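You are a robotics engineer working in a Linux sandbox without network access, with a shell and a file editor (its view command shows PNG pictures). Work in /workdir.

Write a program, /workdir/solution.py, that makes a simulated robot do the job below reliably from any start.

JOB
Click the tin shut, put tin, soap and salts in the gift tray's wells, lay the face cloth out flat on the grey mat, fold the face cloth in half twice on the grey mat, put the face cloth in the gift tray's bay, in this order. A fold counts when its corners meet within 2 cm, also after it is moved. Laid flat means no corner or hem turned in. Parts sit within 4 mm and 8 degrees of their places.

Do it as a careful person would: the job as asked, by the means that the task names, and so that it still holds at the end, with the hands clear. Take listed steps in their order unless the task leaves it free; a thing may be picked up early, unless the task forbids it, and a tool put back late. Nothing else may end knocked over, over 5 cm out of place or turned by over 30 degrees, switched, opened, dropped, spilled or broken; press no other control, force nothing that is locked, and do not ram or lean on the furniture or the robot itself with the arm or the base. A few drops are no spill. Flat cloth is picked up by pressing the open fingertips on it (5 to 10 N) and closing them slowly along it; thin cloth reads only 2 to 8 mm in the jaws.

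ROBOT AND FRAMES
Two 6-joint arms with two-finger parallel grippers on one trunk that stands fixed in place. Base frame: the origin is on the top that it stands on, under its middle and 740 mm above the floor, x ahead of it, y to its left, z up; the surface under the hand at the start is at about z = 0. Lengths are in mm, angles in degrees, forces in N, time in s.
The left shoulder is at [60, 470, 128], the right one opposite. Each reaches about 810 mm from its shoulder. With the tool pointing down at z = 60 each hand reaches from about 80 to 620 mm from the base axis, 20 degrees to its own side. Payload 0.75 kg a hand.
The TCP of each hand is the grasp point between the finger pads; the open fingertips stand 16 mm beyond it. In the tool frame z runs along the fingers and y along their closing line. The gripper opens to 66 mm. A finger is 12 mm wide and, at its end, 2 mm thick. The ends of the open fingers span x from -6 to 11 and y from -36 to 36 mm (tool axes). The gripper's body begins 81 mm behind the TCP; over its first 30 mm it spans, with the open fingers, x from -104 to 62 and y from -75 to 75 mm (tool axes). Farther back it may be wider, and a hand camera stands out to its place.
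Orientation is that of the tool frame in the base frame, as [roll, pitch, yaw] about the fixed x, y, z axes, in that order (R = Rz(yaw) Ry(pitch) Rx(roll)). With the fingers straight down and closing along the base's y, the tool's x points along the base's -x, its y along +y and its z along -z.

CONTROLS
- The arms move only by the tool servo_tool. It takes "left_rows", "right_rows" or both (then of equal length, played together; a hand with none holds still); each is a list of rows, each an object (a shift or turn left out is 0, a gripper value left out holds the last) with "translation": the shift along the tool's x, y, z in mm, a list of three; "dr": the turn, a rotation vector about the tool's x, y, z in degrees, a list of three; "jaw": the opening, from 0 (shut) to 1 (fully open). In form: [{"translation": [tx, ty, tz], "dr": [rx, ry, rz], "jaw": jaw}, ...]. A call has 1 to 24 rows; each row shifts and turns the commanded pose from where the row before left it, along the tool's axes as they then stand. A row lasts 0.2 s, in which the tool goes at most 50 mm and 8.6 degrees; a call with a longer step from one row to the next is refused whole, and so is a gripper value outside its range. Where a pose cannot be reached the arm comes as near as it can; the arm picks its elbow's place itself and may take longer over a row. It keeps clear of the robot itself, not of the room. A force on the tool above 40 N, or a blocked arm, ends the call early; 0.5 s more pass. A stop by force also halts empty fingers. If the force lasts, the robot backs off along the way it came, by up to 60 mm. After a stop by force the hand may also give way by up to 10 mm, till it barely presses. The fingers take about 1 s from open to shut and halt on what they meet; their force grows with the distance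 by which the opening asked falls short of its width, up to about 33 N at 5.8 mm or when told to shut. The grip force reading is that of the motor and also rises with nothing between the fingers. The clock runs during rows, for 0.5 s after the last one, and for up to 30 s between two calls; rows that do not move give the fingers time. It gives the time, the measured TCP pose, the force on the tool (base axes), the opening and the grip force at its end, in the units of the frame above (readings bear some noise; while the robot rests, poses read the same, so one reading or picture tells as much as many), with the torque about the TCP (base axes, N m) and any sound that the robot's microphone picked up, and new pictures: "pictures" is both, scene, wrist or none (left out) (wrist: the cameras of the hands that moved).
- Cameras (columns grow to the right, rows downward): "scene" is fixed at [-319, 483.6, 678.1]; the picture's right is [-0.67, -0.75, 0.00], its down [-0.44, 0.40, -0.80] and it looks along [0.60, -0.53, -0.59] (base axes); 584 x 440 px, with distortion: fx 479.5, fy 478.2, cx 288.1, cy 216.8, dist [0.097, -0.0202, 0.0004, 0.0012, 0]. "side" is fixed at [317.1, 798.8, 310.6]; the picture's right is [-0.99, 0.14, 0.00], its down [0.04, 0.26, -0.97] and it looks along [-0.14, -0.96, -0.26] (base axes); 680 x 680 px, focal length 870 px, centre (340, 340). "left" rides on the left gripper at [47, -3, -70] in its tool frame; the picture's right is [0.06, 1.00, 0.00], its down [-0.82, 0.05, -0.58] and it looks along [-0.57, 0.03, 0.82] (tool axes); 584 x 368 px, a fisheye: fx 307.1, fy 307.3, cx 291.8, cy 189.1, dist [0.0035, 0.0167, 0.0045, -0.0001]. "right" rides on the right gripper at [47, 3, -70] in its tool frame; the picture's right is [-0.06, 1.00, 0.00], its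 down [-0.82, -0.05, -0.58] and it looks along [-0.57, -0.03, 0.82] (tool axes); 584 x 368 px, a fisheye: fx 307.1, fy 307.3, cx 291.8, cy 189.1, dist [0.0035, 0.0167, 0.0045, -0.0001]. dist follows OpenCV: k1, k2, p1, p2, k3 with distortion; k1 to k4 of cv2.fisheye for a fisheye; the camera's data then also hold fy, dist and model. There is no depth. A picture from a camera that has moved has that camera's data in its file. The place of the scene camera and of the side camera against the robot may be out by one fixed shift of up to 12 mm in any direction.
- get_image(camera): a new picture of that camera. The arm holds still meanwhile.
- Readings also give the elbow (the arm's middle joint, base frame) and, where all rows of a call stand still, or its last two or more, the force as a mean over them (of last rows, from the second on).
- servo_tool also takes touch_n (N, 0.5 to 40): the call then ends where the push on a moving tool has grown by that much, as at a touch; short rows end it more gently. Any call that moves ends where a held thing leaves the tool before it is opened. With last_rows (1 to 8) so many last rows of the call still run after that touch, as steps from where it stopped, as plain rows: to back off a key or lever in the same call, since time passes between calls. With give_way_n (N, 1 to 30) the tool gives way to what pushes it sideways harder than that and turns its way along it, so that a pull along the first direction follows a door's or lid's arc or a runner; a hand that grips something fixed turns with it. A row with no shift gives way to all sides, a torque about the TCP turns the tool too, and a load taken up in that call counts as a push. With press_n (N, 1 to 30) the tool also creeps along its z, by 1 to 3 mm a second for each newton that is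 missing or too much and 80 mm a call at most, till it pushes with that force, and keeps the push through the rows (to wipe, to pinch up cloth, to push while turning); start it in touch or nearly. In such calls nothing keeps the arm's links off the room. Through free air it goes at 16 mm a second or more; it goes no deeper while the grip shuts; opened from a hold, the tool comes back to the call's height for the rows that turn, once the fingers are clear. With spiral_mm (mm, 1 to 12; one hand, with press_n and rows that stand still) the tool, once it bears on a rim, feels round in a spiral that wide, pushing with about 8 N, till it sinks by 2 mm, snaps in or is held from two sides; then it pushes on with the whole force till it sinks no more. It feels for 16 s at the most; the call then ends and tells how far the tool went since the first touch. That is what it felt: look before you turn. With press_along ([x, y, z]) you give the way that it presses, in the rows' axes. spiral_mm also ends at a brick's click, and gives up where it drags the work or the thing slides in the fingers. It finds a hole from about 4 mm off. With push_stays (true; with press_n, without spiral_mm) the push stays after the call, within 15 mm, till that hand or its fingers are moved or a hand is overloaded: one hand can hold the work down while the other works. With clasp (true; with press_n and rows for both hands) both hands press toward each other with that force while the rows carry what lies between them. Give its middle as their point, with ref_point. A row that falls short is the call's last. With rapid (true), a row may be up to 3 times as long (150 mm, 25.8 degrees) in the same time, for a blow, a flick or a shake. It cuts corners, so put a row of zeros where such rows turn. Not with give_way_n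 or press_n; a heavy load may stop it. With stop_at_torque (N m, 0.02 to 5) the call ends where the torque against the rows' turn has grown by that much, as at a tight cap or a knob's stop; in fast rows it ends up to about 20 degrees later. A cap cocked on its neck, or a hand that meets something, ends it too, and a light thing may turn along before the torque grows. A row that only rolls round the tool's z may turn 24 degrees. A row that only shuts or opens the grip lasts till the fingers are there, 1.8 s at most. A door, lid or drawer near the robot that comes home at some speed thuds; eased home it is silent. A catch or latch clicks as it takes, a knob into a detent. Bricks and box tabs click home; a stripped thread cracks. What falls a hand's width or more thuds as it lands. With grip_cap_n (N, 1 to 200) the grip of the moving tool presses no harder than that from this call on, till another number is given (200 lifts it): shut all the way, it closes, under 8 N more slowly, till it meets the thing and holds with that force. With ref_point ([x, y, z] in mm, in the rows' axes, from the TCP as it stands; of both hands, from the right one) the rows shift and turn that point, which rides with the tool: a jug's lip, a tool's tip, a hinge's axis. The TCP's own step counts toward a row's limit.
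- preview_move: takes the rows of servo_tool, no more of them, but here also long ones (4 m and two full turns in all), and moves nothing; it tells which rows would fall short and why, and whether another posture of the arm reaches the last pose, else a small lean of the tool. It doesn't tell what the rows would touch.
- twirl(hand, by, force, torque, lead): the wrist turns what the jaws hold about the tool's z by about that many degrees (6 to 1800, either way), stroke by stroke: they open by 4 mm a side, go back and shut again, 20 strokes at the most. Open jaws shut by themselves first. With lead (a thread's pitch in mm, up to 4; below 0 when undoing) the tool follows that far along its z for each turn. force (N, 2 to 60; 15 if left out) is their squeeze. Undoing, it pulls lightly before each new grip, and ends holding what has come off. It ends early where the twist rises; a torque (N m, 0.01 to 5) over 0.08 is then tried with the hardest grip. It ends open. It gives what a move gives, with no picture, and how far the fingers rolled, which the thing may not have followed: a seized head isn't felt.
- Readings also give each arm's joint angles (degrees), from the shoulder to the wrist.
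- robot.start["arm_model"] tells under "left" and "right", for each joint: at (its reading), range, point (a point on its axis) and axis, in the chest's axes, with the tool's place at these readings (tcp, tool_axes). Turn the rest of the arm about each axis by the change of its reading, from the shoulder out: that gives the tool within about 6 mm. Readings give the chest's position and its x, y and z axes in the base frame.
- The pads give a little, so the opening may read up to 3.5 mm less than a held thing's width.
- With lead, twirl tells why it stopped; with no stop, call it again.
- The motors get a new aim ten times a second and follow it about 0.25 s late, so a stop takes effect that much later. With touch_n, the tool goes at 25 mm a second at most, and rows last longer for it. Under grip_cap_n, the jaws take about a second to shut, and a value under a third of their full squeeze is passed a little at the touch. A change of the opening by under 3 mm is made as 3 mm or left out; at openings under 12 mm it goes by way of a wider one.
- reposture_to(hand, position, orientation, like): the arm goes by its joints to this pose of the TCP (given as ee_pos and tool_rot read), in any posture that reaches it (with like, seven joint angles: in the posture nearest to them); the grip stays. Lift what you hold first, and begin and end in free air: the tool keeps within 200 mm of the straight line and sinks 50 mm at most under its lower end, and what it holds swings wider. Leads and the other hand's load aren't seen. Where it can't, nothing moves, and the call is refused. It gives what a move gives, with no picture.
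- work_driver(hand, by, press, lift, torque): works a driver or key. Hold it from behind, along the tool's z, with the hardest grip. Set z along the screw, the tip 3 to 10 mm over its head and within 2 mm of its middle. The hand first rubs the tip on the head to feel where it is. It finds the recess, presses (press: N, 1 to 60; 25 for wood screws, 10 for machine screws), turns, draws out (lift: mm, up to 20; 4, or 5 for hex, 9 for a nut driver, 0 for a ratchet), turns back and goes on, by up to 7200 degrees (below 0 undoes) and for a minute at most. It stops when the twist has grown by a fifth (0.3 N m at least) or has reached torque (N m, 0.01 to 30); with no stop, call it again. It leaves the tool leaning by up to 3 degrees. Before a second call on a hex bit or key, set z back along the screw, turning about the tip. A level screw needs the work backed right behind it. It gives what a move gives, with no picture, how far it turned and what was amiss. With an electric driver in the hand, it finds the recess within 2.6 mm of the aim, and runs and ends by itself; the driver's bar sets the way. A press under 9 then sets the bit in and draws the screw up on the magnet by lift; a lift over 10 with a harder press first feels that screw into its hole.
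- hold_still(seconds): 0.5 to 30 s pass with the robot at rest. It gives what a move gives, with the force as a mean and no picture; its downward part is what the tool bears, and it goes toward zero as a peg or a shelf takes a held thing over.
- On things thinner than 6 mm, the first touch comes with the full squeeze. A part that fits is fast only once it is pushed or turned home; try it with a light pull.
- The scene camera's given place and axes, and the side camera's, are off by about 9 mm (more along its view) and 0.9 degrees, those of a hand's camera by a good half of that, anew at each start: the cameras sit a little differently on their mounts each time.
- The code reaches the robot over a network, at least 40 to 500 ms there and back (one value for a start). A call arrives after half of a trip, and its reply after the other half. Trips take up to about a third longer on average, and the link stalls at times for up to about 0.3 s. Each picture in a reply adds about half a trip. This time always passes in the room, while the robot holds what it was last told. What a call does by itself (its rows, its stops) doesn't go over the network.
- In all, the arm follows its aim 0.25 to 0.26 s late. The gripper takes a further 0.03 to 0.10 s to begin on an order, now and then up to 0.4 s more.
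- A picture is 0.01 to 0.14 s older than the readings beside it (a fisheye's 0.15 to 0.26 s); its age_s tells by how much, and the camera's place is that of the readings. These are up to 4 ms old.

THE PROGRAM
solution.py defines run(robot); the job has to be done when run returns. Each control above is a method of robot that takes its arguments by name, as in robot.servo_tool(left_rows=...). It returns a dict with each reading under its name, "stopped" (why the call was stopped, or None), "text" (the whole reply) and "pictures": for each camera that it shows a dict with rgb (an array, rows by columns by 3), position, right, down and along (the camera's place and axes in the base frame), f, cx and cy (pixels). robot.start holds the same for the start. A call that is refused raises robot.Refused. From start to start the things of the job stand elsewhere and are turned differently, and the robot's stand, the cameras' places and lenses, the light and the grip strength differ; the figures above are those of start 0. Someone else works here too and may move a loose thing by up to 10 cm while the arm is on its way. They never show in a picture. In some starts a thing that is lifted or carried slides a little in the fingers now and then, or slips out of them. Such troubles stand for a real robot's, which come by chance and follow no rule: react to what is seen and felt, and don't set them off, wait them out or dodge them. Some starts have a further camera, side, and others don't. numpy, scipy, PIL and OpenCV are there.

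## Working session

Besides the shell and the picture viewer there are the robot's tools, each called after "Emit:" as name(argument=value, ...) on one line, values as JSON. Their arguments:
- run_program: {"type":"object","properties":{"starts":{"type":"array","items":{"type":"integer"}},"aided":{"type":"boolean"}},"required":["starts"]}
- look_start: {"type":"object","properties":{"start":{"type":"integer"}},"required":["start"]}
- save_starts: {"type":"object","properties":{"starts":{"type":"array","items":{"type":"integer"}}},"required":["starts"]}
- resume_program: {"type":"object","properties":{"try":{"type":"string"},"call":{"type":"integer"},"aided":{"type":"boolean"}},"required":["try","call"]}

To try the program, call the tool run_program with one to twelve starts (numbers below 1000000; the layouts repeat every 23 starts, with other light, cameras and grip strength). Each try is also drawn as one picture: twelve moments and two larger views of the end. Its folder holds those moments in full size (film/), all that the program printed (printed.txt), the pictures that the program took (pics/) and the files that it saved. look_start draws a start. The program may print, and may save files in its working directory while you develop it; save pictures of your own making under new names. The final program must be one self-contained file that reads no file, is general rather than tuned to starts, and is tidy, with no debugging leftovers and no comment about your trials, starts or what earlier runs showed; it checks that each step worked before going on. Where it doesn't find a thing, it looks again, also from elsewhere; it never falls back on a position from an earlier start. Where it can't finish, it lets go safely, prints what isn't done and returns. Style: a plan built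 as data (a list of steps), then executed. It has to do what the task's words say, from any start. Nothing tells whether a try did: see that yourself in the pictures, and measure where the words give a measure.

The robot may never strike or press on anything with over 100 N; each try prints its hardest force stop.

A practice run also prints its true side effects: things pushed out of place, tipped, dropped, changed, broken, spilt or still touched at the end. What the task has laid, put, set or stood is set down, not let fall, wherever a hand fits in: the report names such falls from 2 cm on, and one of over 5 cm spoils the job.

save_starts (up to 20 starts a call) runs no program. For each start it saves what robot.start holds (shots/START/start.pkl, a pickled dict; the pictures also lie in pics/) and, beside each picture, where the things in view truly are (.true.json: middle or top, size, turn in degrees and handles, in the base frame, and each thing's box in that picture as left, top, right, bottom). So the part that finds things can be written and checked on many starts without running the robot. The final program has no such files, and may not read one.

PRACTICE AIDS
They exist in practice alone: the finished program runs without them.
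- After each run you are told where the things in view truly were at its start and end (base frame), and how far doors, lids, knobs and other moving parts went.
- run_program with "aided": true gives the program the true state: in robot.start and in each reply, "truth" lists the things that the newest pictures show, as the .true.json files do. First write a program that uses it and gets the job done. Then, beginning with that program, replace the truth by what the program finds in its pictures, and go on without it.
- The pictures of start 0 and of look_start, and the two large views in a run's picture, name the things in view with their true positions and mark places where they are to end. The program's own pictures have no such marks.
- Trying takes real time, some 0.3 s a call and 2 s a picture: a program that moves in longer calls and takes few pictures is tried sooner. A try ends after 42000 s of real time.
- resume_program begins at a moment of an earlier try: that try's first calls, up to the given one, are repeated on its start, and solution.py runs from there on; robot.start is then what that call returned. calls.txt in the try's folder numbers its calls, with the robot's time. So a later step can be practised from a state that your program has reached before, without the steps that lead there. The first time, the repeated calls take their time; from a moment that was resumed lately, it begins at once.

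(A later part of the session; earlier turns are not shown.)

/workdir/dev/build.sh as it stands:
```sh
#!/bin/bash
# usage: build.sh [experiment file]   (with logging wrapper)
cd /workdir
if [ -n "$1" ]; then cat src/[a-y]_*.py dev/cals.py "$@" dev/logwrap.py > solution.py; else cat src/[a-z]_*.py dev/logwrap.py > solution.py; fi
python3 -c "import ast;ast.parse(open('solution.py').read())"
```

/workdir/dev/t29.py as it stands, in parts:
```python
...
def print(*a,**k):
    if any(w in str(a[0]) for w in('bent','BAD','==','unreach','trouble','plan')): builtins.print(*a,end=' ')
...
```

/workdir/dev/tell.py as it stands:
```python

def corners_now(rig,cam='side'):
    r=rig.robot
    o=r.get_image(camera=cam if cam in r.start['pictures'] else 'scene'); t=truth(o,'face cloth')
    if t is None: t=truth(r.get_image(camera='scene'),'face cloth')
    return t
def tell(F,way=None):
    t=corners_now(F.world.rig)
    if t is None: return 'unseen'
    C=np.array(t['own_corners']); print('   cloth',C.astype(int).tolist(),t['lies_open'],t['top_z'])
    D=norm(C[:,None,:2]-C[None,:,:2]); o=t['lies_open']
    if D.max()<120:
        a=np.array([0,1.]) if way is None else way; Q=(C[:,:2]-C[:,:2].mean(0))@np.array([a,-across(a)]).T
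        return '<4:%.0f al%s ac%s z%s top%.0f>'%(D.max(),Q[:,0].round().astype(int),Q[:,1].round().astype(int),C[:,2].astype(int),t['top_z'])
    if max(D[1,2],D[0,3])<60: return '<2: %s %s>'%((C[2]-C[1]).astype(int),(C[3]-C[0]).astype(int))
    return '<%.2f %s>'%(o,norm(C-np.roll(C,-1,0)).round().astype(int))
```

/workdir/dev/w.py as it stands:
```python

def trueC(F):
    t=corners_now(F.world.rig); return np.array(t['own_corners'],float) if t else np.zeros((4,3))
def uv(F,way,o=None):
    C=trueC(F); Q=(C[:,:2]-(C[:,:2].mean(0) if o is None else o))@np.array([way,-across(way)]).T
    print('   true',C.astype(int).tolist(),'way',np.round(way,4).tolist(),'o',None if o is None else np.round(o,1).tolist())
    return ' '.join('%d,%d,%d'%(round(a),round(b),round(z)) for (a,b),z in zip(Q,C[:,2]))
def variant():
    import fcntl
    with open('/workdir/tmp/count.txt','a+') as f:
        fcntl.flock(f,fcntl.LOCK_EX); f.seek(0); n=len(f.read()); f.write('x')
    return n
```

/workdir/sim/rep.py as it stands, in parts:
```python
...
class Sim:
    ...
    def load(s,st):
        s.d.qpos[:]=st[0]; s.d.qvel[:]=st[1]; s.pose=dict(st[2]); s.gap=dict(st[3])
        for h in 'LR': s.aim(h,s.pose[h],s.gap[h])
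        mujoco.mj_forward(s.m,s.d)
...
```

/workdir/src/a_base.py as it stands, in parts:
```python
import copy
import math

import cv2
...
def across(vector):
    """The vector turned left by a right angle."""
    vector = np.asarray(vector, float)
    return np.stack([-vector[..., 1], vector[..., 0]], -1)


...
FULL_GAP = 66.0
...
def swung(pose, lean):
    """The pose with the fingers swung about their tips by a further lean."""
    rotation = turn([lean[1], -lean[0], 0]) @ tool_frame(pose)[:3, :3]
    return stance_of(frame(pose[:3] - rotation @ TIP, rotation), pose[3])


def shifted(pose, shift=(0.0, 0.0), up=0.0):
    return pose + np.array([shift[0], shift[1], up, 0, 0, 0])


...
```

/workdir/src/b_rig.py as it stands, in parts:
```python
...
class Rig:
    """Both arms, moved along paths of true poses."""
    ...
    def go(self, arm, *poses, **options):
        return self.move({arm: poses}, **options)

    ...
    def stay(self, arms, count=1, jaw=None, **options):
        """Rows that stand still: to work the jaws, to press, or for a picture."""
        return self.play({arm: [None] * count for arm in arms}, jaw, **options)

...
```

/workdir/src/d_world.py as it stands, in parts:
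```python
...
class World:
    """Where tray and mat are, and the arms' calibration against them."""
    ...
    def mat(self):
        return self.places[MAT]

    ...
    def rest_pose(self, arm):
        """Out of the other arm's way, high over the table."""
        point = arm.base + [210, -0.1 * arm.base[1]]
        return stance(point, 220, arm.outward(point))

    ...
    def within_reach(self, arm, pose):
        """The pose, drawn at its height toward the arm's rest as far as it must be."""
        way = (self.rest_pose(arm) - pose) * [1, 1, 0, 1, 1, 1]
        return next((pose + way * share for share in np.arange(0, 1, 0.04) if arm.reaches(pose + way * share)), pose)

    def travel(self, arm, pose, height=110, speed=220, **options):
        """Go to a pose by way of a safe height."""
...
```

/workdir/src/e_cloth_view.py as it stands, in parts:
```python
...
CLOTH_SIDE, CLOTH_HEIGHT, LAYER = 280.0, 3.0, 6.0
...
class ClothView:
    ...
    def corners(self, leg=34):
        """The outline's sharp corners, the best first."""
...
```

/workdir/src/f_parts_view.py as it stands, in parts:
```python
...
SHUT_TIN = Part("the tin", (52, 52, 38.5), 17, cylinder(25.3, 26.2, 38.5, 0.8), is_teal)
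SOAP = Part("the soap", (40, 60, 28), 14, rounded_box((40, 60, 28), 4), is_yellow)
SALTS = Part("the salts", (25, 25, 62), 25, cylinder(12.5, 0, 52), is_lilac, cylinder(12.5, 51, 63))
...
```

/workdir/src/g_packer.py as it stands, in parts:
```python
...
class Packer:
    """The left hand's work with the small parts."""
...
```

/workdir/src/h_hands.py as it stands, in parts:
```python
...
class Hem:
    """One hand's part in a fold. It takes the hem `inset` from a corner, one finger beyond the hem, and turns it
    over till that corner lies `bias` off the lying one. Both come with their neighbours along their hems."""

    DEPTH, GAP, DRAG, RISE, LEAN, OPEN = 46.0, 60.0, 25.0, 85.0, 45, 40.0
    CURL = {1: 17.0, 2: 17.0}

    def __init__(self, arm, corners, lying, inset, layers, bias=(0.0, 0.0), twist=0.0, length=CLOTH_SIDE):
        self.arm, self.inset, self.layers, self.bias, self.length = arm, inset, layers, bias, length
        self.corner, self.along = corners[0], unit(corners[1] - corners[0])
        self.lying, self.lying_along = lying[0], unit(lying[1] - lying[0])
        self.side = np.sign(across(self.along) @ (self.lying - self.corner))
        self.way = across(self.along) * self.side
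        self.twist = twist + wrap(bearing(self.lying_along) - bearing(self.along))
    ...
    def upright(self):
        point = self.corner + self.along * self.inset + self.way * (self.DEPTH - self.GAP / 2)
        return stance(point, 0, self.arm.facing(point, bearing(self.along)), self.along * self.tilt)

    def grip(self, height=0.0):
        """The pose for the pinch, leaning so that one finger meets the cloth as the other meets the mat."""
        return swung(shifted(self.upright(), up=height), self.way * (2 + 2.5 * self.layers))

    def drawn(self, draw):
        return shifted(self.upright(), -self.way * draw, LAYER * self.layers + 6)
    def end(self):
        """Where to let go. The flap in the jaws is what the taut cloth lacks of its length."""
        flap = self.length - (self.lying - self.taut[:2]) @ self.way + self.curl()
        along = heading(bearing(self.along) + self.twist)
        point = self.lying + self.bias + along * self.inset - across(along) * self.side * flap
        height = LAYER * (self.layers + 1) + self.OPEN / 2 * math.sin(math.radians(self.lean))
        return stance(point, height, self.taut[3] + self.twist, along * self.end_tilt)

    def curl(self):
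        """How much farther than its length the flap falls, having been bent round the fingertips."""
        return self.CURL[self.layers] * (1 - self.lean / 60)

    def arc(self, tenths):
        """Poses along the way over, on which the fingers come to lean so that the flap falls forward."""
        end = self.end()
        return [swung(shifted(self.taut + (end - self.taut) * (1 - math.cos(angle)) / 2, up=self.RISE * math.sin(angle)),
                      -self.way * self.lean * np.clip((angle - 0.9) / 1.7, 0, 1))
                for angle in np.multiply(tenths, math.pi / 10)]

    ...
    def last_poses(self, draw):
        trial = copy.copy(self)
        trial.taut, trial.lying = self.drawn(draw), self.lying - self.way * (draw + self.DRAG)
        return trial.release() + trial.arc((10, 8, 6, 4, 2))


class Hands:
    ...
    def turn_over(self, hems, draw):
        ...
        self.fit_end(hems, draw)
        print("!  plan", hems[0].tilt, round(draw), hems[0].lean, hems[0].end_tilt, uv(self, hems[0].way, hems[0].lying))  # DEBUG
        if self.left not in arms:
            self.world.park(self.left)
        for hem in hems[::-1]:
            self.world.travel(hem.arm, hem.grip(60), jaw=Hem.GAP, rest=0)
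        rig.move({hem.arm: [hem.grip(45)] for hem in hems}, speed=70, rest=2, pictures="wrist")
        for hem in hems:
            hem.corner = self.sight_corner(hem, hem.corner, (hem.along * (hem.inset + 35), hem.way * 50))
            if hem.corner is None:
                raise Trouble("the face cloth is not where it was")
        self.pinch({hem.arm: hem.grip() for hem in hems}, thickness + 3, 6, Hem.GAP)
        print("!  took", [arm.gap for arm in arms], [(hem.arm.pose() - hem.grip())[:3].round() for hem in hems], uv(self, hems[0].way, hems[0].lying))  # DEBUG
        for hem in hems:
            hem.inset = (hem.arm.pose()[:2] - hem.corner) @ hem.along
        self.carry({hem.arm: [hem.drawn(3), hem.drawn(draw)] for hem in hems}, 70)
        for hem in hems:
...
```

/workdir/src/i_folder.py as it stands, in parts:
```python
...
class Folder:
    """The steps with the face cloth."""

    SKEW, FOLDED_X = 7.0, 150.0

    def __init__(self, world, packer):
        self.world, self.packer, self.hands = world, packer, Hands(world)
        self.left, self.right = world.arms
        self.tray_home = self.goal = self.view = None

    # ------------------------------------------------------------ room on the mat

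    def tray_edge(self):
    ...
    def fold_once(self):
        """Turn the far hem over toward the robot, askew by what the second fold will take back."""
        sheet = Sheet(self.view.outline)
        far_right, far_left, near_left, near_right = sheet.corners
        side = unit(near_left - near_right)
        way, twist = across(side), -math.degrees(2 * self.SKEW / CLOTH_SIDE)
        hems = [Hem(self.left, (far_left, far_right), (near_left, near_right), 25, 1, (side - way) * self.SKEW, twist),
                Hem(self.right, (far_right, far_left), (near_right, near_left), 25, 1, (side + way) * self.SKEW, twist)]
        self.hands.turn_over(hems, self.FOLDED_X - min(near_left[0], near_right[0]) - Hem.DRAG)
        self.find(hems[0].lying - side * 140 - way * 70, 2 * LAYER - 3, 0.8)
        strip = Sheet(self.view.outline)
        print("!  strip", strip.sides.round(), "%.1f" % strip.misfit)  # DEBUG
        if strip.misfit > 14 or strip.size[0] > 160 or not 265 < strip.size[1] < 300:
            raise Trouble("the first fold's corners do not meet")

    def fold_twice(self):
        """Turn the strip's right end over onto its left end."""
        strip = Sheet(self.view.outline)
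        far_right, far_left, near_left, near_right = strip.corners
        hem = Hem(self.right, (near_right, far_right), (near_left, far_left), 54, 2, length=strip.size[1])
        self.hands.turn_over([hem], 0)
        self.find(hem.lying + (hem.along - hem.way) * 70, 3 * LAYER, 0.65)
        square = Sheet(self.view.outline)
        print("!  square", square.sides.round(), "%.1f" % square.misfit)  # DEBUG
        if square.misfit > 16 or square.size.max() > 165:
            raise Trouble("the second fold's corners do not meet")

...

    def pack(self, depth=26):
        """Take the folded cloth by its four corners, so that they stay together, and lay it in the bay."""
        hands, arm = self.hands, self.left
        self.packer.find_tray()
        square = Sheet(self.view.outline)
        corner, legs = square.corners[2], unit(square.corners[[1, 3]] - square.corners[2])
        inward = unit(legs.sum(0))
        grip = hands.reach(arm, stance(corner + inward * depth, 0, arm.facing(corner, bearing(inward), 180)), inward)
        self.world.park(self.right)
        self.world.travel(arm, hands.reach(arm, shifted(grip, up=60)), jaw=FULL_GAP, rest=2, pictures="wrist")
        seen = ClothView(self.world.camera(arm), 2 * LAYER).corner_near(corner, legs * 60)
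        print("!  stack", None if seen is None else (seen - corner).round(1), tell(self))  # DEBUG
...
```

```bash
cd /workdir && python3 - <<'E'
import re
p='src/h_hands.py'; s=open(p).read()
s=s.replace("CURL = {1: 17.0, 2: 17.0}","CURL = {1: 19.5, 2: 19.5}")
s=s.replace('''        flap = self.length - (self.lying - self.taut[:2]) @ self.way + self.curl()
''','''        flap = self.length - (self.lying - self.taut[:2]) @ self.way + self.CURL[self.layers]
''')
s=s.replace('''    def curl(self):
        """How much farther than its length the flap falls, having been bent round the fingertips."""
        return self.CURL[self.layers] * (1 - self.lean / 60)

''','')
s=s.replace('''"""Where to let go. The flap in the jaws is what the taut cloth lacks of its length."""''','''"""Where to let go. The flap in the jaws is what the taut cloth lacks of its length, and it uncurls."""''')
s=s.replace('''        """The pose for the pinch, leaning so that one finger meets the cloth as the other meets the mat."""
        return swung(shifted(self.upright(), up=height), self.way * (2 + 2.5 * self.layers))
''','''        """The pose for the pinch, leaning so that one finger meets the cloth as the other meets the mat."""
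        back = -self.along * height * math.tan(math.radians(self.tilt))
        return swung(shifted(self.upright(), back, height), self.way * (2 + 2.5 * self.layers))
''')
s=s.replace("(hem.along * (hem.inset + 35), hem.way * 50))","(hem.along * 90, hem.way * 50))")
open(p,'w').write(s)
p='src/a_base.py'; s=open(p).read()
s=s.replace('import copy\nimport math\n','''"""Pack the gift tray: shut the tin, fill the wells, then lay out, fold and pack the face cloth.

Both arms are first calibrated on the tray and the mat, as their own cameras see them. The left hand
handles the small parts. The cloth is rubbed flat, folded by turning its hems over, and carried by its
four corners.
"""

import copy
import math
from collections import namedtuple
from functools import partial
''')
open(p,'w').write(s)
E
cat > src/z_plan.py <<'E'


# ---------------------------------------------------------------- the plan

Step = namedtuple("Step", "name action mend", defaults=[None])
MOST_MENDS = 4


def plan(world):
    """The steps in their order. After a trouble, a step's `mend` tells which action to go on from."""
    packer = Packer(world)
    folder = Folder(world, packer)
    return [
        Step("find the gift tray and the grey mat", world.survey),
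        Step("click the tin shut", packer.shut_tin),
        Step("put the tin in its well", partial(packer.fill_well, SHUT_TIN)),
        Step("put the soap in its well", partial(packer.fill_well, SOAP)),
        Step("put the salts in their well", partial(packer.fill_well, SALTS)),
        Step("make room on the mat", folder.make_room),
        Step("lay the face cloth out flat", folder.lay_flat),
        Step("fold the face cloth in half", folder.fold_once),
        Step("fold the face cloth in half again", folder.fold_twice),
        Step("put the face cloth in the bay", folder.pack),
        Step("have the gift tray where it stood", folder.put_tray_back),
    ]


def clear_hands(world):
    """Set down whatever is held, let go, and take both hands up and away."""
    rig = world.rig
    for arm in world.arms:
        if arm.gap > 2 and arm.grip > 2:
            rig.go(arm, shifted(arm.goal, up=min(8 - arm.goal[2], 0)), touch_n=12)
            rig.stay([arm], 3, jaw=min(arm.gap + 30, FULL_GAP))
        if arm.goal[2] < 90:
            rig.go(arm, world.within_reach(arm, shifted(arm.goal, up=95 - arm.goal[2])), speed=100)
    for arm in world.arms[::-1]:
        world.travel(arm, world.rest_pose(arm))


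def run(robot):
    world = World(Rig(robot))
    steps = plan(world)
    index = mends = 0
    while index < len(steps):
        step = steps[index]
        try:
            step.action()
            index += 1
        except (Trouble, robot.Refused) as trouble:
            print("! could not " + step.name + ":", trouble)
            clear_hands(world)
            if step.mend is None or mends == MOST_MENDS:
                print("! not done:", "; ".join(step.name for step in steps[index:]))
                return
    clear_hands(world)
E
cat > dev/e19.py <<'E'

def run(robot):
    W=World(Rig(robot)); steps=plan(W); n=variant(); F=steps[6].action.__self__
    Folder.TWIST=n%2; Folder.INSET=(38,54,68)[n%3]; Folder.DEPTH=(22,30)[n//6%2]
    print('! V',n,Folder.TWIST,Folder.INSET,Folder.DEPTH)
    for step in steps:
        try: print('! step',step.name,'%.0f'%W.rig.reply['time_s']) if step.name[:3] in('lay','hav') else 0; step.action()
        except Trouble as e:
            print('! trouble',e)
            if 'meet' not in str(e): break
    clear_hands(W)
ECHO=0
E
python3 - <<'E'
p='/workdir/src/i_folder.py'; s=open(p).read()
s=s.replace("    SKEW, FOLDED_X = 7.0, 150.0\n","    SKEW, FOLDED_X = 8.0, 150.0\n    TWIST, INSET, DEPTH = 1, 54, 26\n")
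s=s.replace('''        way, twist = across(side), -math.degrees(2 * self.SKEW / CLOTH_SIDE)
        hems = [Hem(self.left, (far_left, far_right), (near_left, near_right), 25, 1, (side - way) * self.SKEW, twist),
                Hem(self.right, (far_right, far_left), (near_right, near_left), 25, 1, (side + way) * self.SKEW, twist)]
''','''        way, twist = across(side), -math.degrees(2 * self.SKEW / CLOTH_SIDE) * self.TWIST
        hems = [Hem(self.left, (far_left, far_right), (near_left, near_right), 25, 1, (side - way * self.TWIST) * self.SKEW, twist),
                Hem(self.right, (far_right, far_left), (near_right, near_left), 25, 1, (side + way * self.TWIST) * self.SKEW, twist)]
''')
s=s.replace("(near_left, far_left), 54, 2, length=strip.size[1])","(near_left, far_left), self.INSET, 2, -6 * strip.ahead, length=strip.size[1])")
s=s.replace('''    def pack(self, depth=26):
        """Take the folded cloth by its four corners, so that they stay together, and lay it in the bay."""
        hands, arm = self.hands, self.left
''','''    def pack(self):
        """Take the folded cloth by its four corners, so that they stay together, and lay it in the bay."""
        hands, arm, depth = self.hands, self.left, self.DEPTH
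''')
open(p,'w').write(s)
E
cat dev/t29.py | head -50; cat dev/sum.py; python3 - <<'E'
import sys; sys.path.insert(0,'/workdir/dev')
import pickle
f=open('/workdir/runs/030_start5/log.pkl','rb'); last=None
while True:
    try: r=pickle.load(f)
    except EOFError: break
    for t in r['out'].get('truth',[]):
        if t['name']=='face cloth': last=t
print(last)
E
```

```text
exec(open('/workdir/dev/dry.py').read())
uv=tell=lambda *a:''; trueC=lambda F:np.zeros((4,3))
import builtins
def print(*a,**k):
    if any(w in str(a[0]) for w in('bent','BAD','==','unreach','trouble','plan')): builtins.print(*a,end=' ')
class ClothView:
    def __init__(s,*a): pass
    def corner_near(s,c,*a): return c
for s in range(20):
    builtins.print(); print('==',s); F=dry(s); F.world.camera=lambda a:None; F.view=V(F.goal,(279,279)); F.packer.find_tray=lambda:None
    sizes=[(142,286),(142,142)]
    def find(p,*a): F.view=V(p,sizes.pop(0)); builtins.print(p.round(),end=' ')
    F.find=find; F.hands.view=lambda *a:None
    try:
        F.fold_once(); F.fold_twice(); F.pack()
    except Trouble as e: print('trouble',e)
import sys,re,glob
run=int(sys.argv[1]); skip=sys.argv[2].split(',') if len(sys.argv)>2 else []
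only=sys.argv[3].split(',') if len(sys.argv)>3 else None
for d in sorted(glob.glob('/workdir/runs/%03d_*'%run),key=lambda d:int(d.split('start')[1])):
    if only and d.split('start')[1] not in only: continue
    T=[l[1:].strip() for l in open(d+'/trace.txt') if l.startswith('!')]
    if any(t.startswith('V') for t in T) and 'ALL' not in skip: T=T[[t.startswith('V') for t in T].index(True)+1:]
    out=' | '.join(t for t in T if t.split()[0] not in skip)
    out=re.sub(r'array\(|\)','',out); out=re.sub(r'(\d)\.(?=[\s\],])',r'\1',out); out=re.sub(r'\[\s+','[',out); out=re.sub(r'\s+',' ',out)
    print('S'+d.split('start')[1],out)
{'name': 'face cloth', 'centre': [340.0, 225.0, 28.0], 'corners': [[253.0, 281.0, 30.0], [312.0, 158.0, 21.0], [424.0, 187.0, 23.0], [391.0, 276.0, 34.0]], 'top_z': 58.0, 'own_corners': [[273.0, 252.0, 51.0], [263.0, 282.0, 34.0], [253.0, 281.0, 30.0], [254.0, 275.0, 19.0]], 'lies_open': 0.19}
```

```bash
cd /workdir && timeout 550 python3 dev/t29.py 2>&1 | cut -c1-200 | tail -22; : > tmp/count.txt; dev/build.sh dev/tell.py dev/w.py src/z_plan.py dev/e19.py; grep -n "^def run" solution.py
```

```text
== 0 !  plan 20 40 45 8  [ 220. -190.] !  plan 0 10 45 0  [ 219. -152.] 
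== 1 !  plan 8 40 45 8  [ 220. -140.] !  plan 0 10 45 16    BAD right 3 [194. -85.  41.   7.  18. -44.] True -17 [ 219. -102.] 
== 2 !  plan 8 40 45 8  [ 220. -140.] !  plan 0 10 45 16  [ 219. -102.] 
== 3 !  plan 20 40 40 8  [ 220. -195.] !  plan 0 10 45 0  [ 219. -157.]   BAD left 1 [ 166. -105.   14.  -45.    0.    0.] False 74   BAD left 1 [ 166. -105.    5.  -45.    0.    0.] False 66   BAD le
== 4 !  plan 20 40 40 8  [ 220. -195.] !  plan 0 10 45 0  [ 219. -157.] 
== 5 !  plan 8 40 45 8  [220. -90.] !  plan 0 10 35 16  [219. -52.] 
== 6 !  plan 8 40 45 8  [ 220. -140.] !  plan 0 10 35 -8  [ 219. -102.] 
== 7 !  plan 20 40 40 8  [ 220. -195.] !  plan 0 10 45 0  [ 219. -157.] 
== 8 !  plan 20 40 45 8  [ 220. -190.] !  plan 0 10 45 0  [ 219. -152.] 
== 9 !  plan 20 40 40 8  [ 220. -195.] !  plan 0 10 45 0  [ 219. -157.] 
== 10 !  plan 8 40 45 8  [ 220. -140.] !  plan 0 10 45 16  [ 219. -102.] 
== 11 !  plan 20 40 40 8  [ 220. -195.] !  plan 0 10 45 0  [ 219. -157.] 
== 12 !  plan 20 40 40 8  [ 220. -195.] !  plan 0 10 45 0  [ 219. -157.] 
== 13 !  plan 20 40 40 8  [ 220. -195.] !  plan 0 10 45 0  [ 219. -157.] 
== 14 !  plan 8 40 45 8  [ 220. -140.] !  plan 0 10 45 16  [ 219. -102.] 
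== 15 !  plan 8 40 45 8  [ 220. -140.] !  plan 0 10 45 16  [ 219. -102.] 
== 16 !  plan 8 40 45 8  [ 220. -140.] !  plan 0 10 45 16  [ 219. -102.] 
== 17 !  plan 20 40 40 8  [ 220. -195.] !  plan 0 10 45 0  [ 219. -157.] 
== 18 !  plan 20 40 45 8  [ 220. -190.] !  plan 0 10 45 0  [ 219. -152.] 
== 19 !  plan 20 90 45 8  [ 220. -190.] !  plan 0 10 45 0  [ 219. -152.] 
2072:def run(robot):
2089:def run(robot):
2128:def run(robot):
```

```bash
cd /workdir && cat dev/dry.py && sed 's/for s in range(20)/for s in (1,3)/' dev/t29.py > tmp/t.py && python3 tmp/t.py
```

```text
# dry run of an experiment's geometry: dry.py files... ; poses are only checked, nothing is simulated
exec(open('/workdir/dev/lib.py').read())
for f in sys.argv[1:]: exec(compile(open(f).read(),f,'exec'))
def dry(s):
    st=pickle.load(open(f'/workdir/shots/{s}/start.pkl','rb')); T={}
    for f in glob.glob(f'/workdir/shots/{s}/pics/*.true.json'):
        for t in json.load(open(f))['things']: T[t['name']]=t
    rig=Rig(FakeRobot(st)); W=World(rig); t=T["gift tray's bay"]
    W.places={TRAY:flat_frame(*t['top'][:2],t['yaw'])@flat_frame(0,41,0),MAT:flat_frame(*T['grey mat']['top'][:2],0)}
    def play(tracks,jaw=None,pictures=None,**o):
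        for a,tr in tracks.items():
            bad=[p.round() for p in tr if p is not None and not(W.can_stand(a,p,5) and W.headroom(p)>2)]
            if bad: print('  BAD',a.side,len(bad),bad[0],a.reaches(bad[0]),round(W.headroom(bad[0])))
            for p in tr:
                if p is not None: a.goal=p
            a.gap=8.; a.grip=20
        return True
    rig.play=play
    for a in W.arms: a.pose=(lambda a=a:a.goal); a.goal=W.rest_pose(a)
    P=Packer(W); F=Folder(W,P)
    def slide(p): W.places[TRAY]=frame(raised(p-W.tray[:2,3],0))@W.tray
    P.slide_tray=slide; F.make_room(); return F
class V:
    def __init__(s,c,size):
        q=box_corners(c,size); s.outline=np.vstack([line_edge(a,b,2)[:,:2] for a,b in zip(q,np.roll(q,-1,0))]); s.whole=True; s.middle=np.array(c); s.area=size[0]*size[1]

== 1 !  plan 8 40 45 8  [ 220. -140.] !  plan 0 10 45 16    BAD right 3 [194. -85.  41.   7.  18. -44.] True -17 [ 219. -102.] 
== 3 !  plan 20 40 40 8  [ 220. -195.] !  plan 0 10 45 0  [ 219. -157.]   BAD left 1 [ 166. -105.   14.  -45.    0.    0.] False 74   BAD left 1 [ 166. -105.    5.  -45.    0.    0.] False 66   BAD left 1 [ 167. -106.   18.  -45.    0.   -1.] False 78 
```

```bash
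cd /workdir && python3 - <<'E'
p='src/h_hands.py'; s=open(p).read()
s=s.replace("trial.arc((10, 8, 6, 4, 2))","trial.arc((10, 9, 8, 6, 4, 2))")
open(p,'w').write(s)
E
python3 tmp/t.py; : > tmp/count.txt; dev/build.sh dev/tell.py dev/w.py src/z_plan.py dev/e19.py
```

```text
== 1 !  plan 8 40 45 8  [ 220. -140.] !  plan 0 10 45 16    BAD right 3 [194. -85.  41.   7.  18. -44.] True -17 [ 219. -102.] 
== 3 !  plan 20 40 40 8  [ 220. -195.] !  plan 0 10 45 0  [ 219. -157.]   BAD left 1 [ 166. -105.   14.  -45.    0.    0.] False 74   BAD left 1 [ 166. -105.    5.  -45.    0.    0.] False 66   BAD left 1 [ 167. -106.   18.  -45.    0.   -1.] False 78 
```

Emit:
run_program(starts=[23,24,26,28,29,30,31,32,34,35,36,42], aided=true)

```text
start 23: the program ran to its end; ended at 597 s after 213 calls; force stops 0; side effects: none; picture: runs/035_start23/film.png
truly, at the start (base frame, mm): scrub tin middle [314.0, 137.0, 23.0], turned 147.0 degrees; soap bar middle [282.0, 269.0, 20.0], turned 139.0 degrees; bath salt tube middle [228.0, 189.0, 37.0], turned 147.0 degrees; tin lid middle [364.0, 220.0, 12.0], turned 147.0 degrees; face cloth middle [283.0, -546.0, 22.0], its own corners [[252.0, -615.0, 6.0], [335.0, -558.0, 3.0], [316.0, -409.0, 3.0], [188.0, -594.0, 5.0]], 33% lying open; grey mat top [185.0, -160.0, 0.0], turned 90.0 degrees; gift tray's bay top [300.0, 209.0, 6.0], turned 147.0 degrees; gift tray middle [278.0, 174.0, 12.0], turned 147.0 degrees
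truly, at the end (base frame, mm): scrub tin middle [278.0, 48.0, 29.0], turned 147.0 degrees; soap bar middle [214.0, 89.0, 28.0], turned 147.0 degrees; bath salt tube middle [157.0, 126.0, 37.0], turned 148.0 degrees; tin lid middle [278.0, 48.0, 44.0], turned 151.0 degrees; face cloth middle [218.0, -196.0, 3.0], its own corners [[345.0, -349.0, 3.0], [362.0, -80.0, 4.0], [88.0, -46.0, 3.0], [74.0, -321.0, 6.0]], 99% lying open; grey mat top [185.0, -160.0, 0.0], turned 90.0 degrees; gift tray's bay top [300.0, 209.0, 6.0], turned 147.0 degrees; gift tray middle [278.0, 174.0, 12.0], turned 147.0 degrees; cotton bud pot middle [675.0, -430.0, 48.0], turned -75.0 degrees
wall 1751 s |

start 24: the program ran to its end; ended at 400 s after 158 calls; force stops 0; side effects: none; picture: runs/035_start24/film.png
truly, at the start (base frame, mm): scrub tin middle [242.0, 86.0, 23.0], turned 88.0 degrees; soap bar middle [340.0, 181.0, 20.0], turned 80.0 degrees; bath salt tube middle [244.0, 186.0, 37.0], turned 88.0 degrees; tin lid middle [339.0, 85.0, 12.0], turned 88.0 degrees; face cloth middle [306.0, -437.0, 22.0], its own corners [[272.0, -508.0, 3.0], [355.0, -454.0, 3.0], [352.0, -302.0, 3.0], [208.0, -481.0, 4.0]], 33% lying open; grey mat top [185.0, -110.0, 0.0], turned 90.0 degrees; gift tray's bay top [297.0, 134.0, 6.0], turned 88.0 degrees; gift tray middle [256.0, 136.0, 12.0], turned 88.0 degrees; cotton bud pot middle [675.0, -380.0, 48.0], turned -75.0 degrees
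truly, at the end (base frame, mm): scrub tin middle [147.0, 73.0, 29.0], turned 87.0 degrees; soap bar middle [150.0, 146.0, 28.0], turned 88.0 degrees; bath salt tube middle [153.0, 216.0, 37.0], turned 88.0 degrees; tin lid middle [147.0, 73.0, 44.0], turned 87.0 degrees; face cloth middle [227.0, -132.0, 7.0], its own corners [[160.0, -273.0, 3.0], [155.0, -261.0, 16.0], [176.0, 10.0, 14.0], [164.0, 5.0, 7.0]], 52% lying open; grey mat top [185.0, -110.0, 0.0], turned 90.0 degrees; gift tray's bay top [297.0, 134.0, 6.0], turned 88.0 degrees; gift tray middle [256.0, 136.0, 12.0], turned 88.0 degrees; cotton bud pot middle [675.0, -380.0, 48.0], turned -75.0 degrees; jar candle middle [665.0, -500.0, 45.0], turned -100.0 degrees
wall 1234 s |

start 26: the program ran to its end; ended at 498 s after 194 calls; force stops 0; side effects: none; picture: runs/035_start26/film.png
truly, at the start (base frame, mm): scrub tin middle [267.0, 243.0, 23.0], turned -96.0 degrees; soap bar middle [163.0, 155.0, 20.0], turned -104.0 degrees; bath salt tube middle [259.0, 143.0, 37.0], turned -96.0 degrees; tin lid middle [170.0, 251.0, 12.0], turned -96.0 degrees; face cloth middle [283.0, -552.0, 21.0], its own corners [[271.0, -627.0, 5.0], [336.0, -551.0, 3.0], [285.0, -411.0, 3.0], [194.0, -623.0, 4.0]], 34% lying open; grey mat top [185.0, -210.0, 0.0], turned 90.0 degrees; gift tray's bay top [209.0, 198.0, 6.0], turned -96.0 degrees; gift tray middle [250.0, 194.0, 12.0], turned -96.0 degrees
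truly, at the end (base frame, mm): scrub tin middle [362.0, 250.0, 29.0], turned -97.0 degrees; soap bar middle [353.0, 178.0, 28.0], turned -96.0 degrees; bath salt tube middle [347.0, 108.0, 37.0], turned -95.0 degrees; tin lid middle [362.0, 250.0, 44.0], turned -97.0 degrees; face cloth middle [253.0, 129.0, 24.0], its own corners [[316.0, -3.0, 3.0], [281.0, 194.0, 9.0], [149.0, 271.0, 18.0], [264.0, 198.0, 15.0]], 33% lying open; grey mat top [185.0, -210.0, 0.0], turned 90.0 degrees; gift tray's bay top [209.0, 199.0, 6.0], turned -96.0 degrees; gift tray middle [249.0, 195.0, 12.0], turned -96.0 degrees
wall 1975 s |

start 28: the program ran to its end; ended at 337 s after 116 calls; force stops 0; side effects: none; picture: runs/035_start28/film.png
truly, at the start (base frame, mm): scrub tin middle [288.0, 172.0, 23.0], turned 105.0 degrees; soap bar middle [354.0, 290.0, 20.0], turned 97.0 degrees; bath salt tube middle [261.0, 268.0, 37.0], turned 105.0 degrees; tin lid middle [381.0, 198.0, 12.0], turned 105.0 degrees; face cloth middle [271.0, -333.0, 21.0], its own corners [[260.0, -407.0, 5.0], [327.0, -338.0, 3.0], [285.0, -192.0, 3.0], [178.0, -399.0, 5.0]], 35% lying open; grey mat top [185.0, -60.0, 0.0], turned 90.0 degrees; gift tray's bay top [327.0, 233.0, 6.0], turned 105.0 degrees; gift tray middle [287.0, 223.0, 12.0], turned 105.0 degrees; cotton bud pot middle [675.0, -330.0, 48.0], turned -75.0 degrees
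truly, at the end (base frame, mm): scrub tin middle [200.0, 131.0, 29.0], turned 101.0 degrees; soap bar middle [181.0, 204.0, 28.0], turned 105.0 degrees; bath salt tube middle [261.0, 268.0, 37.0], turned 104.0 degrees; tin lid middle [200.0, 131.0, 44.0], turned 104.0 degrees; face cloth middle [271.0, -333.0, 21.0], its own corners [[260.0, -407.0, 5.0], [327.0, -338.0, 3.0], [285.0, -192.0, 3.0], [178.0, -399.0, 5.0]], 35% lying open; grey mat top [185.0, -60.0, 0.0], turned 90.0 degrees; gift tray's bay top [326.0, 234.0, 6.0], turned 104.0 degrees; gift tray middle [287.0, 223.0, 12.0], turned 104.0 degrees; jar candle middle [665.0, -450.0, 45.0], turned -100.0 degrees; cotton bud pot middle [675.0, -330.0, 48.0], turned -75.0 degrees
wall 807 s |

start 29: the program ran to its end; ended at 494 s after 212 calls; force stops 0; side effects: none; picture: runs/035_start29/film.png
truly, at the start (base frame, mm): scrub tin middle [285.0, 184.0, 23.0], turned -172.0 degrees; soap bar middle [176.0, 264.0, 20.0], turned 180.0 degrees; bath salt tube middle [186.0, 169.0, 37.0], turned -172.0 degrees; tin lid middle [270.0, 280.0, 12.0], turned -172.0 degrees; face cloth middle [277.0, -406.0, 22.0], its own corners [[249.0, -476.0, 6.0], [329.0, -418.0, 3.0], [301.0, -267.0, 3.0], [179.0, -457.0, 4.0]], 33% lying open; grey mat top [185.0, -110.0, 0.0], turned 90.0 degrees; gift tray's bay top [229.0, 230.0, 6.0], turned -172.0 degrees; gift tray middle [234.0, 189.0, 12.0], turned -172.0 degrees; cotton bud pot middle [675.0, -380.0, 48.0], turned -75.0 degrees
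truly, at the end (base frame, mm): scrub tin middle [314.0, 93.0, 29.0], turned -176.0 degrees; soap bar middle [241.0, 84.0, 28.0], turned -173.0 degrees; bath salt tube middle [171.0, 74.0, 37.0], turned -173.0 degrees; tin lid middle [314.0, 93.0, 44.0], turned -173.0 degrees; face cloth middle [243.0, 222.0, 18.0], its own corners [[190.0, 271.0, 32.0], [168.0, 288.0, 19.0], [164.0, 285.0, 15.0], [164.0, 274.0, 11.0]], 27% lying open; grey mat top [185.0, -110.0, 0.0], turned 90.0 degrees; gift tray's bay top [228.0, 230.0, 6.0], turned -172.0 degrees; gift tray middle [234.0, 189.0, 12.0], turned -172.0 degrees; cotton bud pot middle [675.0, -380.0, 48.0], turned -75.0 degrees; jar candle middle [665.0, -500.0, 45.0], turned -100.0 degrees
wall 1956 s |

start 30: the program ran to its end; ended at 326 s after 143 calls; force stops 0; side effects: none; picture: runs/035_start30/film.png
truly, at the start (base frame, mm): scrub tin middle [304.0, 177.0, 23.0], turned -175.0 degrees; soap bar middle [198.0, 263.0, 20.0], turned 177.0 degrees; bath salt tube middle [204.0, 167.0, 37.0], turned -175.0 degrees; tin lid middle [294.0, 274.0, 12.0], turned -175.0 degrees; face cloth middle [316.0, -575.0, 21.0], its own corners [[284.0, -648.0, 5.0], [366.0, -592.0, 3.0], [358.0, -439.0, 3.0], [210.0, -613.0, 5.0]], 34% lying open; grey mat top [185.0, -210.0, 0.0], turned 90.0 degrees; gift tray's bay top [250.0, 226.0, 6.0], turned -175.0 degrees; gift tray middle [253.0, 185.0, 12.0], turned -175.0 degrees
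truly, at the end (base frame, mm): scrub tin middle [329.0, 85.0, 29.0], turned -178.0 degrees; soap bar middle [255.0, 79.0, 28.0], turned -175.0 degrees; bath salt tube middle [185.0, 73.0, 37.0], turned -176.0 degrees; tin lid middle [329.0, 85.0, 44.0], turned -175.0 degrees; face cloth middle [231.0, -208.0, 8.0], its own corners [[253.0, -337.0, 16.0], [250.0, -70.0, 15.0], [151.0, -69.0, 3.0], [148.0, -344.0, 7.0]], 52% lying open; grey mat top [185.0, -210.0, 0.0], turned 90.0 degrees; gift tray's bay top [250.0, 226.0, 6.0], turned -175.0 degrees; gift tray middle [253.0, 185.0, 12.0], turned -175.0 degrees; cotton bud pot middle [675.0, -480.0, 48.0], turned -75.0 degrees
wall 1091 s |

start 31: the program ran to its end; ended at 420 s after 167 calls; force stops 0; side effects: none; picture: runs/035_start31/film.png
truly, at the start (base frame, mm): scrub tin middle [213.0, 35.0, 23.0], turned 41.0 degrees; soap bar middle [349.0, 29.0, 20.0], turned 33.0 degrees; bath salt tube middle [287.0, 103.0, 37.0], turned 41.0 degrees; tin lid middle [279.0, -36.0, 12.0], turned 41.0 degrees; face cloth middle [294.0, -450.0, 21.0], its own corners [[263.0, -521.0, 5.0], [346.0, -465.0, 3.0], [330.0, -313.0, 3.0], [199.0, -499.0, 6.0]], 34% lying open; grey mat top [185.0, -160.0, 0.0], turned 90.0 degrees; gift tray's bay top [286.0, 28.0, 6.0], turned 41.0 degrees; gift tray middle [259.0, 59.0, 12.0], turned 41.0 degrees; cotton bud pot middle [675.0, -430.0, 48.0], turned -75.0 degrees
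truly, at the end (base frame, mm): scrub tin middle [134.0, 209.0, 29.0], turned 40.0 degrees; soap bar middle [189.0, 258.0, 28.0], turned 43.0 degrees; tin lid middle [134.0, 209.0, 44.0], turned 42.0 degrees; face cloth middle [206.0, -192.0, 8.0], its own corners [[122.0, -322.0, 3.0], [214.0, -258.0, 13.0], [167.0, -45.0, 18.0], [155.0, -51.0, 7.0]], 51% lying open; grey mat top [185.0, -160.0, 0.0], turned 90.0 degrees; gift tray's bay top [282.0, 143.0, 6.0], turned 42.0 degrees; gift tray middle [255.0, 174.0, 12.0], turned 42.0 degrees; cotton bud pot middle [675.0, -430.0, 48.0], turned -75.0 degrees
wall 1433 s |

start 32: the program ran to its end; ended at 560 s after 207 calls; force stops 0; side effects: none; picture: runs/035_start32/film.png
truly, at the start (base frame, mm): scrub tin middle [299.0, 244.0, 23.0], turned -136.0 degrees; soap bar middle [163.0, 243.0, 20.0], turned -144.0 degrees; bath salt tube middle [229.0, 173.0, 37.0], turned -136.0 degrees; tin lid middle [230.0, 312.0, 12.0], turned -136.0 degrees; face cloth middle [305.0, -537.0, 21.0], its own corners [[285.0, -610.0, 7.0], [361.0, -547.0, 3.0], [327.0, -397.0, 3.0], [213.0, -598.0, 4.0]], 34% lying open; grey mat top [185.0, -210.0, 0.0], turned 90.0 degrees; gift tray's bay top [226.0, 247.0, 6.0], turned -136.0 degrees; gift tray middle [255.0, 218.0, 12.0], turned -136.0 degrees; cotton bud pot middle [675.0, -480.0, 48.0], turned -75.0 degrees
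truly, at the end (base frame, mm): scrub tin middle [378.0, 191.0, 29.0], turned -137.0 degrees; soap bar middle [325.0, 137.0, 28.0], turned -136.0 degrees; bath salt tube middle [275.0, 89.0, 37.0], turned -136.0 degrees; tin lid middle [378.0, 191.0, 44.0], turned -136.0 degrees; face cloth middle [211.0, 135.0, 25.0], its own corners [[124.0, 15.0, 10.0], [203.0, 96.0, 12.0], [230.0, 328.0, 15.0], [94.0, 128.0, 4.0]], 45% lying open; grey mat top [185.0, -210.0, 0.0], turned 90.0 degrees; gift tray's bay top [226.0, 247.0, 6.0], turned -136.0 degrees; gift tray middle [255.0, 218.0, 12.0], turned -136.0 degrees
wall 2208 s |

start 34: the program ran to its end; ended at 512 s after 206 calls; force stops 0; side effects: none; picture: runs/035_start34/film.png
truly, at the start (base frame, mm): scrub tin middle [231.0, 211.0, 23.0], turned -39.0 degrees; soap bar middle [249.0, 76.0, 20.0], turned -47.0 degrees; bath salt tube middle [311.0, 150.0, 37.0], turned -39.0 degrees; tin lid middle [172.0, 134.0, 12.0], turned -39.0 degrees; face cloth middle [285.0, -480.0, 23.0], its own corners [[284.0, -554.0, 6.0], [335.0, -471.0, 3.0], [251.0, -342.0, 3.0], [225.0, -564.0, 4.0]], 31% lying open; grey mat top [185.0, -210.0, 0.0], turned 90.0 degrees; gift tray's bay top [237.0, 138.0, 6.0], turned -39.0 degrees; gift tray middle [263.0, 170.0, 12.0], turned -39.0 degrees; cotton bud pot middle [675.0, -480.0, 48.0], turned -75.0 degrees
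truly, at the end (base frame, mm): scrub tin middle [275.0, 296.0, 29.0], turned -42.0 degrees; soap bar middle [334.0, 249.0, 28.0], turned -38.0 degrees; bath salt tube middle [388.0, 206.0, 37.0], turned -38.0 degrees; tin lid middle [275.0, 296.0, 44.0], turned -40.0 degrees; face cloth middle [245.0, 112.0, 25.0], its own corners [[244.0, 221.0, 32.0], [244.0, 222.0, 18.0], [182.0, 98.0, 9.0], [221.0, 218.0, 21.0]], 28% lying open; grey mat top [185.0, -210.0, 0.0], turned 90.0 degrees; gift tray's bay top [237.0, 138.0, 6.0], turned -39.0 degrees; gift tray middle [263.0, 170.0, 12.0], turned -39.0 degrees
wall 2110 s |

start 35: the program ran to its end; ended at 482 s after 190 calls; force stops 0; side effects: none; picture: runs/035_start35/film.png
truly, at the start (base frame, mm): scrub tin middle [222.0, 262.0, 23.0], turned -76.0 degrees; soap bar middle [156.0, 144.0, 20.0], turned -84.0 degrees; bath salt tube middle [249.0, 166.0, 37.0], turned -76.0 degrees; tin lid middle [129.0, 236.0, 12.0], turned -76.0 degrees; face cloth middle [309.0, -542.0, 23.0], its own corners [[299.0, -617.0, 5.0], [358.0, -537.0, 3.0], [291.0, -402.0, 3.0], [230.0, -619.0, 4.0]], 32% lying open; grey mat top [185.0, -210.0, 0.0], turned 90.0 degrees; gift tray's bay top [183.0, 201.0, 6.0], turned -76.0 degrees; gift tray middle [223.0, 211.0, 12.0], turned -76.0 degrees
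truly, at the end (base frame, mm): scrub tin middle [309.0, 303.0, 29.0], turned -76.0 degrees; soap bar middle [326.0, 231.0, 28.0], turned -76.0 degrees; bath salt tube middle [344.0, 165.0, 37.0], turned -74.0 degrees; tin lid middle [309.0, 303.0, 44.0], turned -76.0 degrees; face cloth middle [205.0, 175.0, 24.0], its own corners [[135.0, 194.0, 63.0], [282.0, 160.0, 13.0], [109.0, 241.0, 30.0], [129.0, 223.0, 19.0]], 28% lying open; grey mat top [185.0, -210.0, 0.0], turned 90.0 degrees; gift tray's bay top [183.0, 201.0, 6.0], turned -75.0 degrees; gift tray middle [223.0, 211.0, 12.0], turned -75.0 degrees; cotton bud pot middle [675.0, -480.0, 48.0], turned -75.0 degrees
wall 1994 s |

start 36: the program ran to its end; ended at 459 s after 203 calls; force stops 0; side effects: none; picture: runs/035_start36/film.png
truly, at the start (base frame, mm): scrub tin middle [195.0, 180.0, 23.0], turned 39.0 degrees; soap bar middle [330.0, 170.0, 20.0], turned 31.0 degrees; bath salt tube middle [271.0, 246.0, 37.0], turned 39.0 degrees; tin lid middle [258.0, 107.0, 12.0], turned 39.0 degrees; face cloth middle [306.0, -483.0, 23.0], its own corners [[293.0, -555.0, 7.0], [358.0, -481.0, 3.0], [296.0, -343.0, 3.0], [228.0, -554.0, 4.0]], 32% lying open; grey mat top [185.0, -210.0, 0.0], turned 90.0 degrees; gift tray's bay top [267.0, 171.0, 6.0], turned 39.0 degrees; gift tray middle [241.0, 203.0, 12.0], turned 39.0 degrees
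truly, at the end (base frame, mm): scrub tin middle [122.0, 242.0, 29.0], turned 35.0 degrees; soap bar middle [179.0, 289.0, 28.0], turned 39.0 degrees; bath salt tube middle [231.0, 333.0, 37.0], turned 37.0 degrees; tin lid middle [122.0, 242.0, 44.0], turned 39.0 degrees; face cloth middle [353.0, 139.0, 21.0], its own corners [[358.0, 12.0, 4.0], [367.0, 228.0, 8.0], [175.0, 169.0, 20.0], [313.0, 147.0, 9.0]], 38% lying open; grey mat top [185.0, -210.0, 0.0], turned 90.0 degrees; gift tray's bay top [267.0, 171.0, 6.0], turned 39.0 degrees; gift tray middle [241.0, 203.0, 12.0], turned 39.0 degrees; cotton bud pot middle [675.0, -480.0, 48.0], turned -75.0 degrees
wall 1900 s |

start 42: the program ran to its end; ended at 246 s after 100 calls; force stops 0; side effects: none; picture: runs/035_start42/film.png
truly, at the start (base frame, mm): scrub tin middle [145.0, 180.0, 23.0], turned 111.0 degrees; soap bar middle [197.0, 306.0, 20.0], turned 103.0 degrees; bath salt tube middle [107.0, 272.0, 37.0], turned 111.0 degrees; tin lid middle [235.0, 217.0, 12.0], turned 111.0 degrees; face cloth middle [306.0, -510.0, 22.0], its own corners [[281.0, -579.0, 7.0], [360.0, -519.0, 3.0], [319.0, -368.0, 3.0], [214.0, -569.0, 4.0]], 33% lying open; grey mat top [135.0, -160.0, 0.0], turned 90.0 degrees; gift tray's bay top [176.0, 246.0, 6.0], turned 111.0 degrees; gift tray middle [138.0, 231.0, 12.0], turned 111.0 degrees
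truly, at the end (base frame, mm): scrub tin middle [65.0, 129.0, 29.0], turned 107.0 degrees; soap bar middle [36.0, 197.0, 28.0], turned 112.0 degrees; bath salt tube middle [12.0, 263.0, 37.0], turned 111.0 degrees; tin lid middle [65.0, 129.0, 44.0], turned 111.0 degrees; face cloth middle [338.0, -262.0, 8.0], its own corners [[359.0, -440.0, 3.0], [418.0, -338.0, 4.0], [388.0, -69.0, 3.0], [173.0, -238.0, 4.0]], 73% lying open; grey mat top [135.0, -160.0, 0.0], turned 90.0 degrees; gift tray's bay top [176.0, 246.0, 6.0], turned 111.0 degrees; gift tray middle [138.0, 231.0, 12.0], turned 111.0 degrees; cotton bud pot middle [625.0, -430.0, 48.0], turned -75.0 degrees; jar candle middle [615.0, -550.0, 45.0], turned -100.0 degrees
wall 671 s |
```

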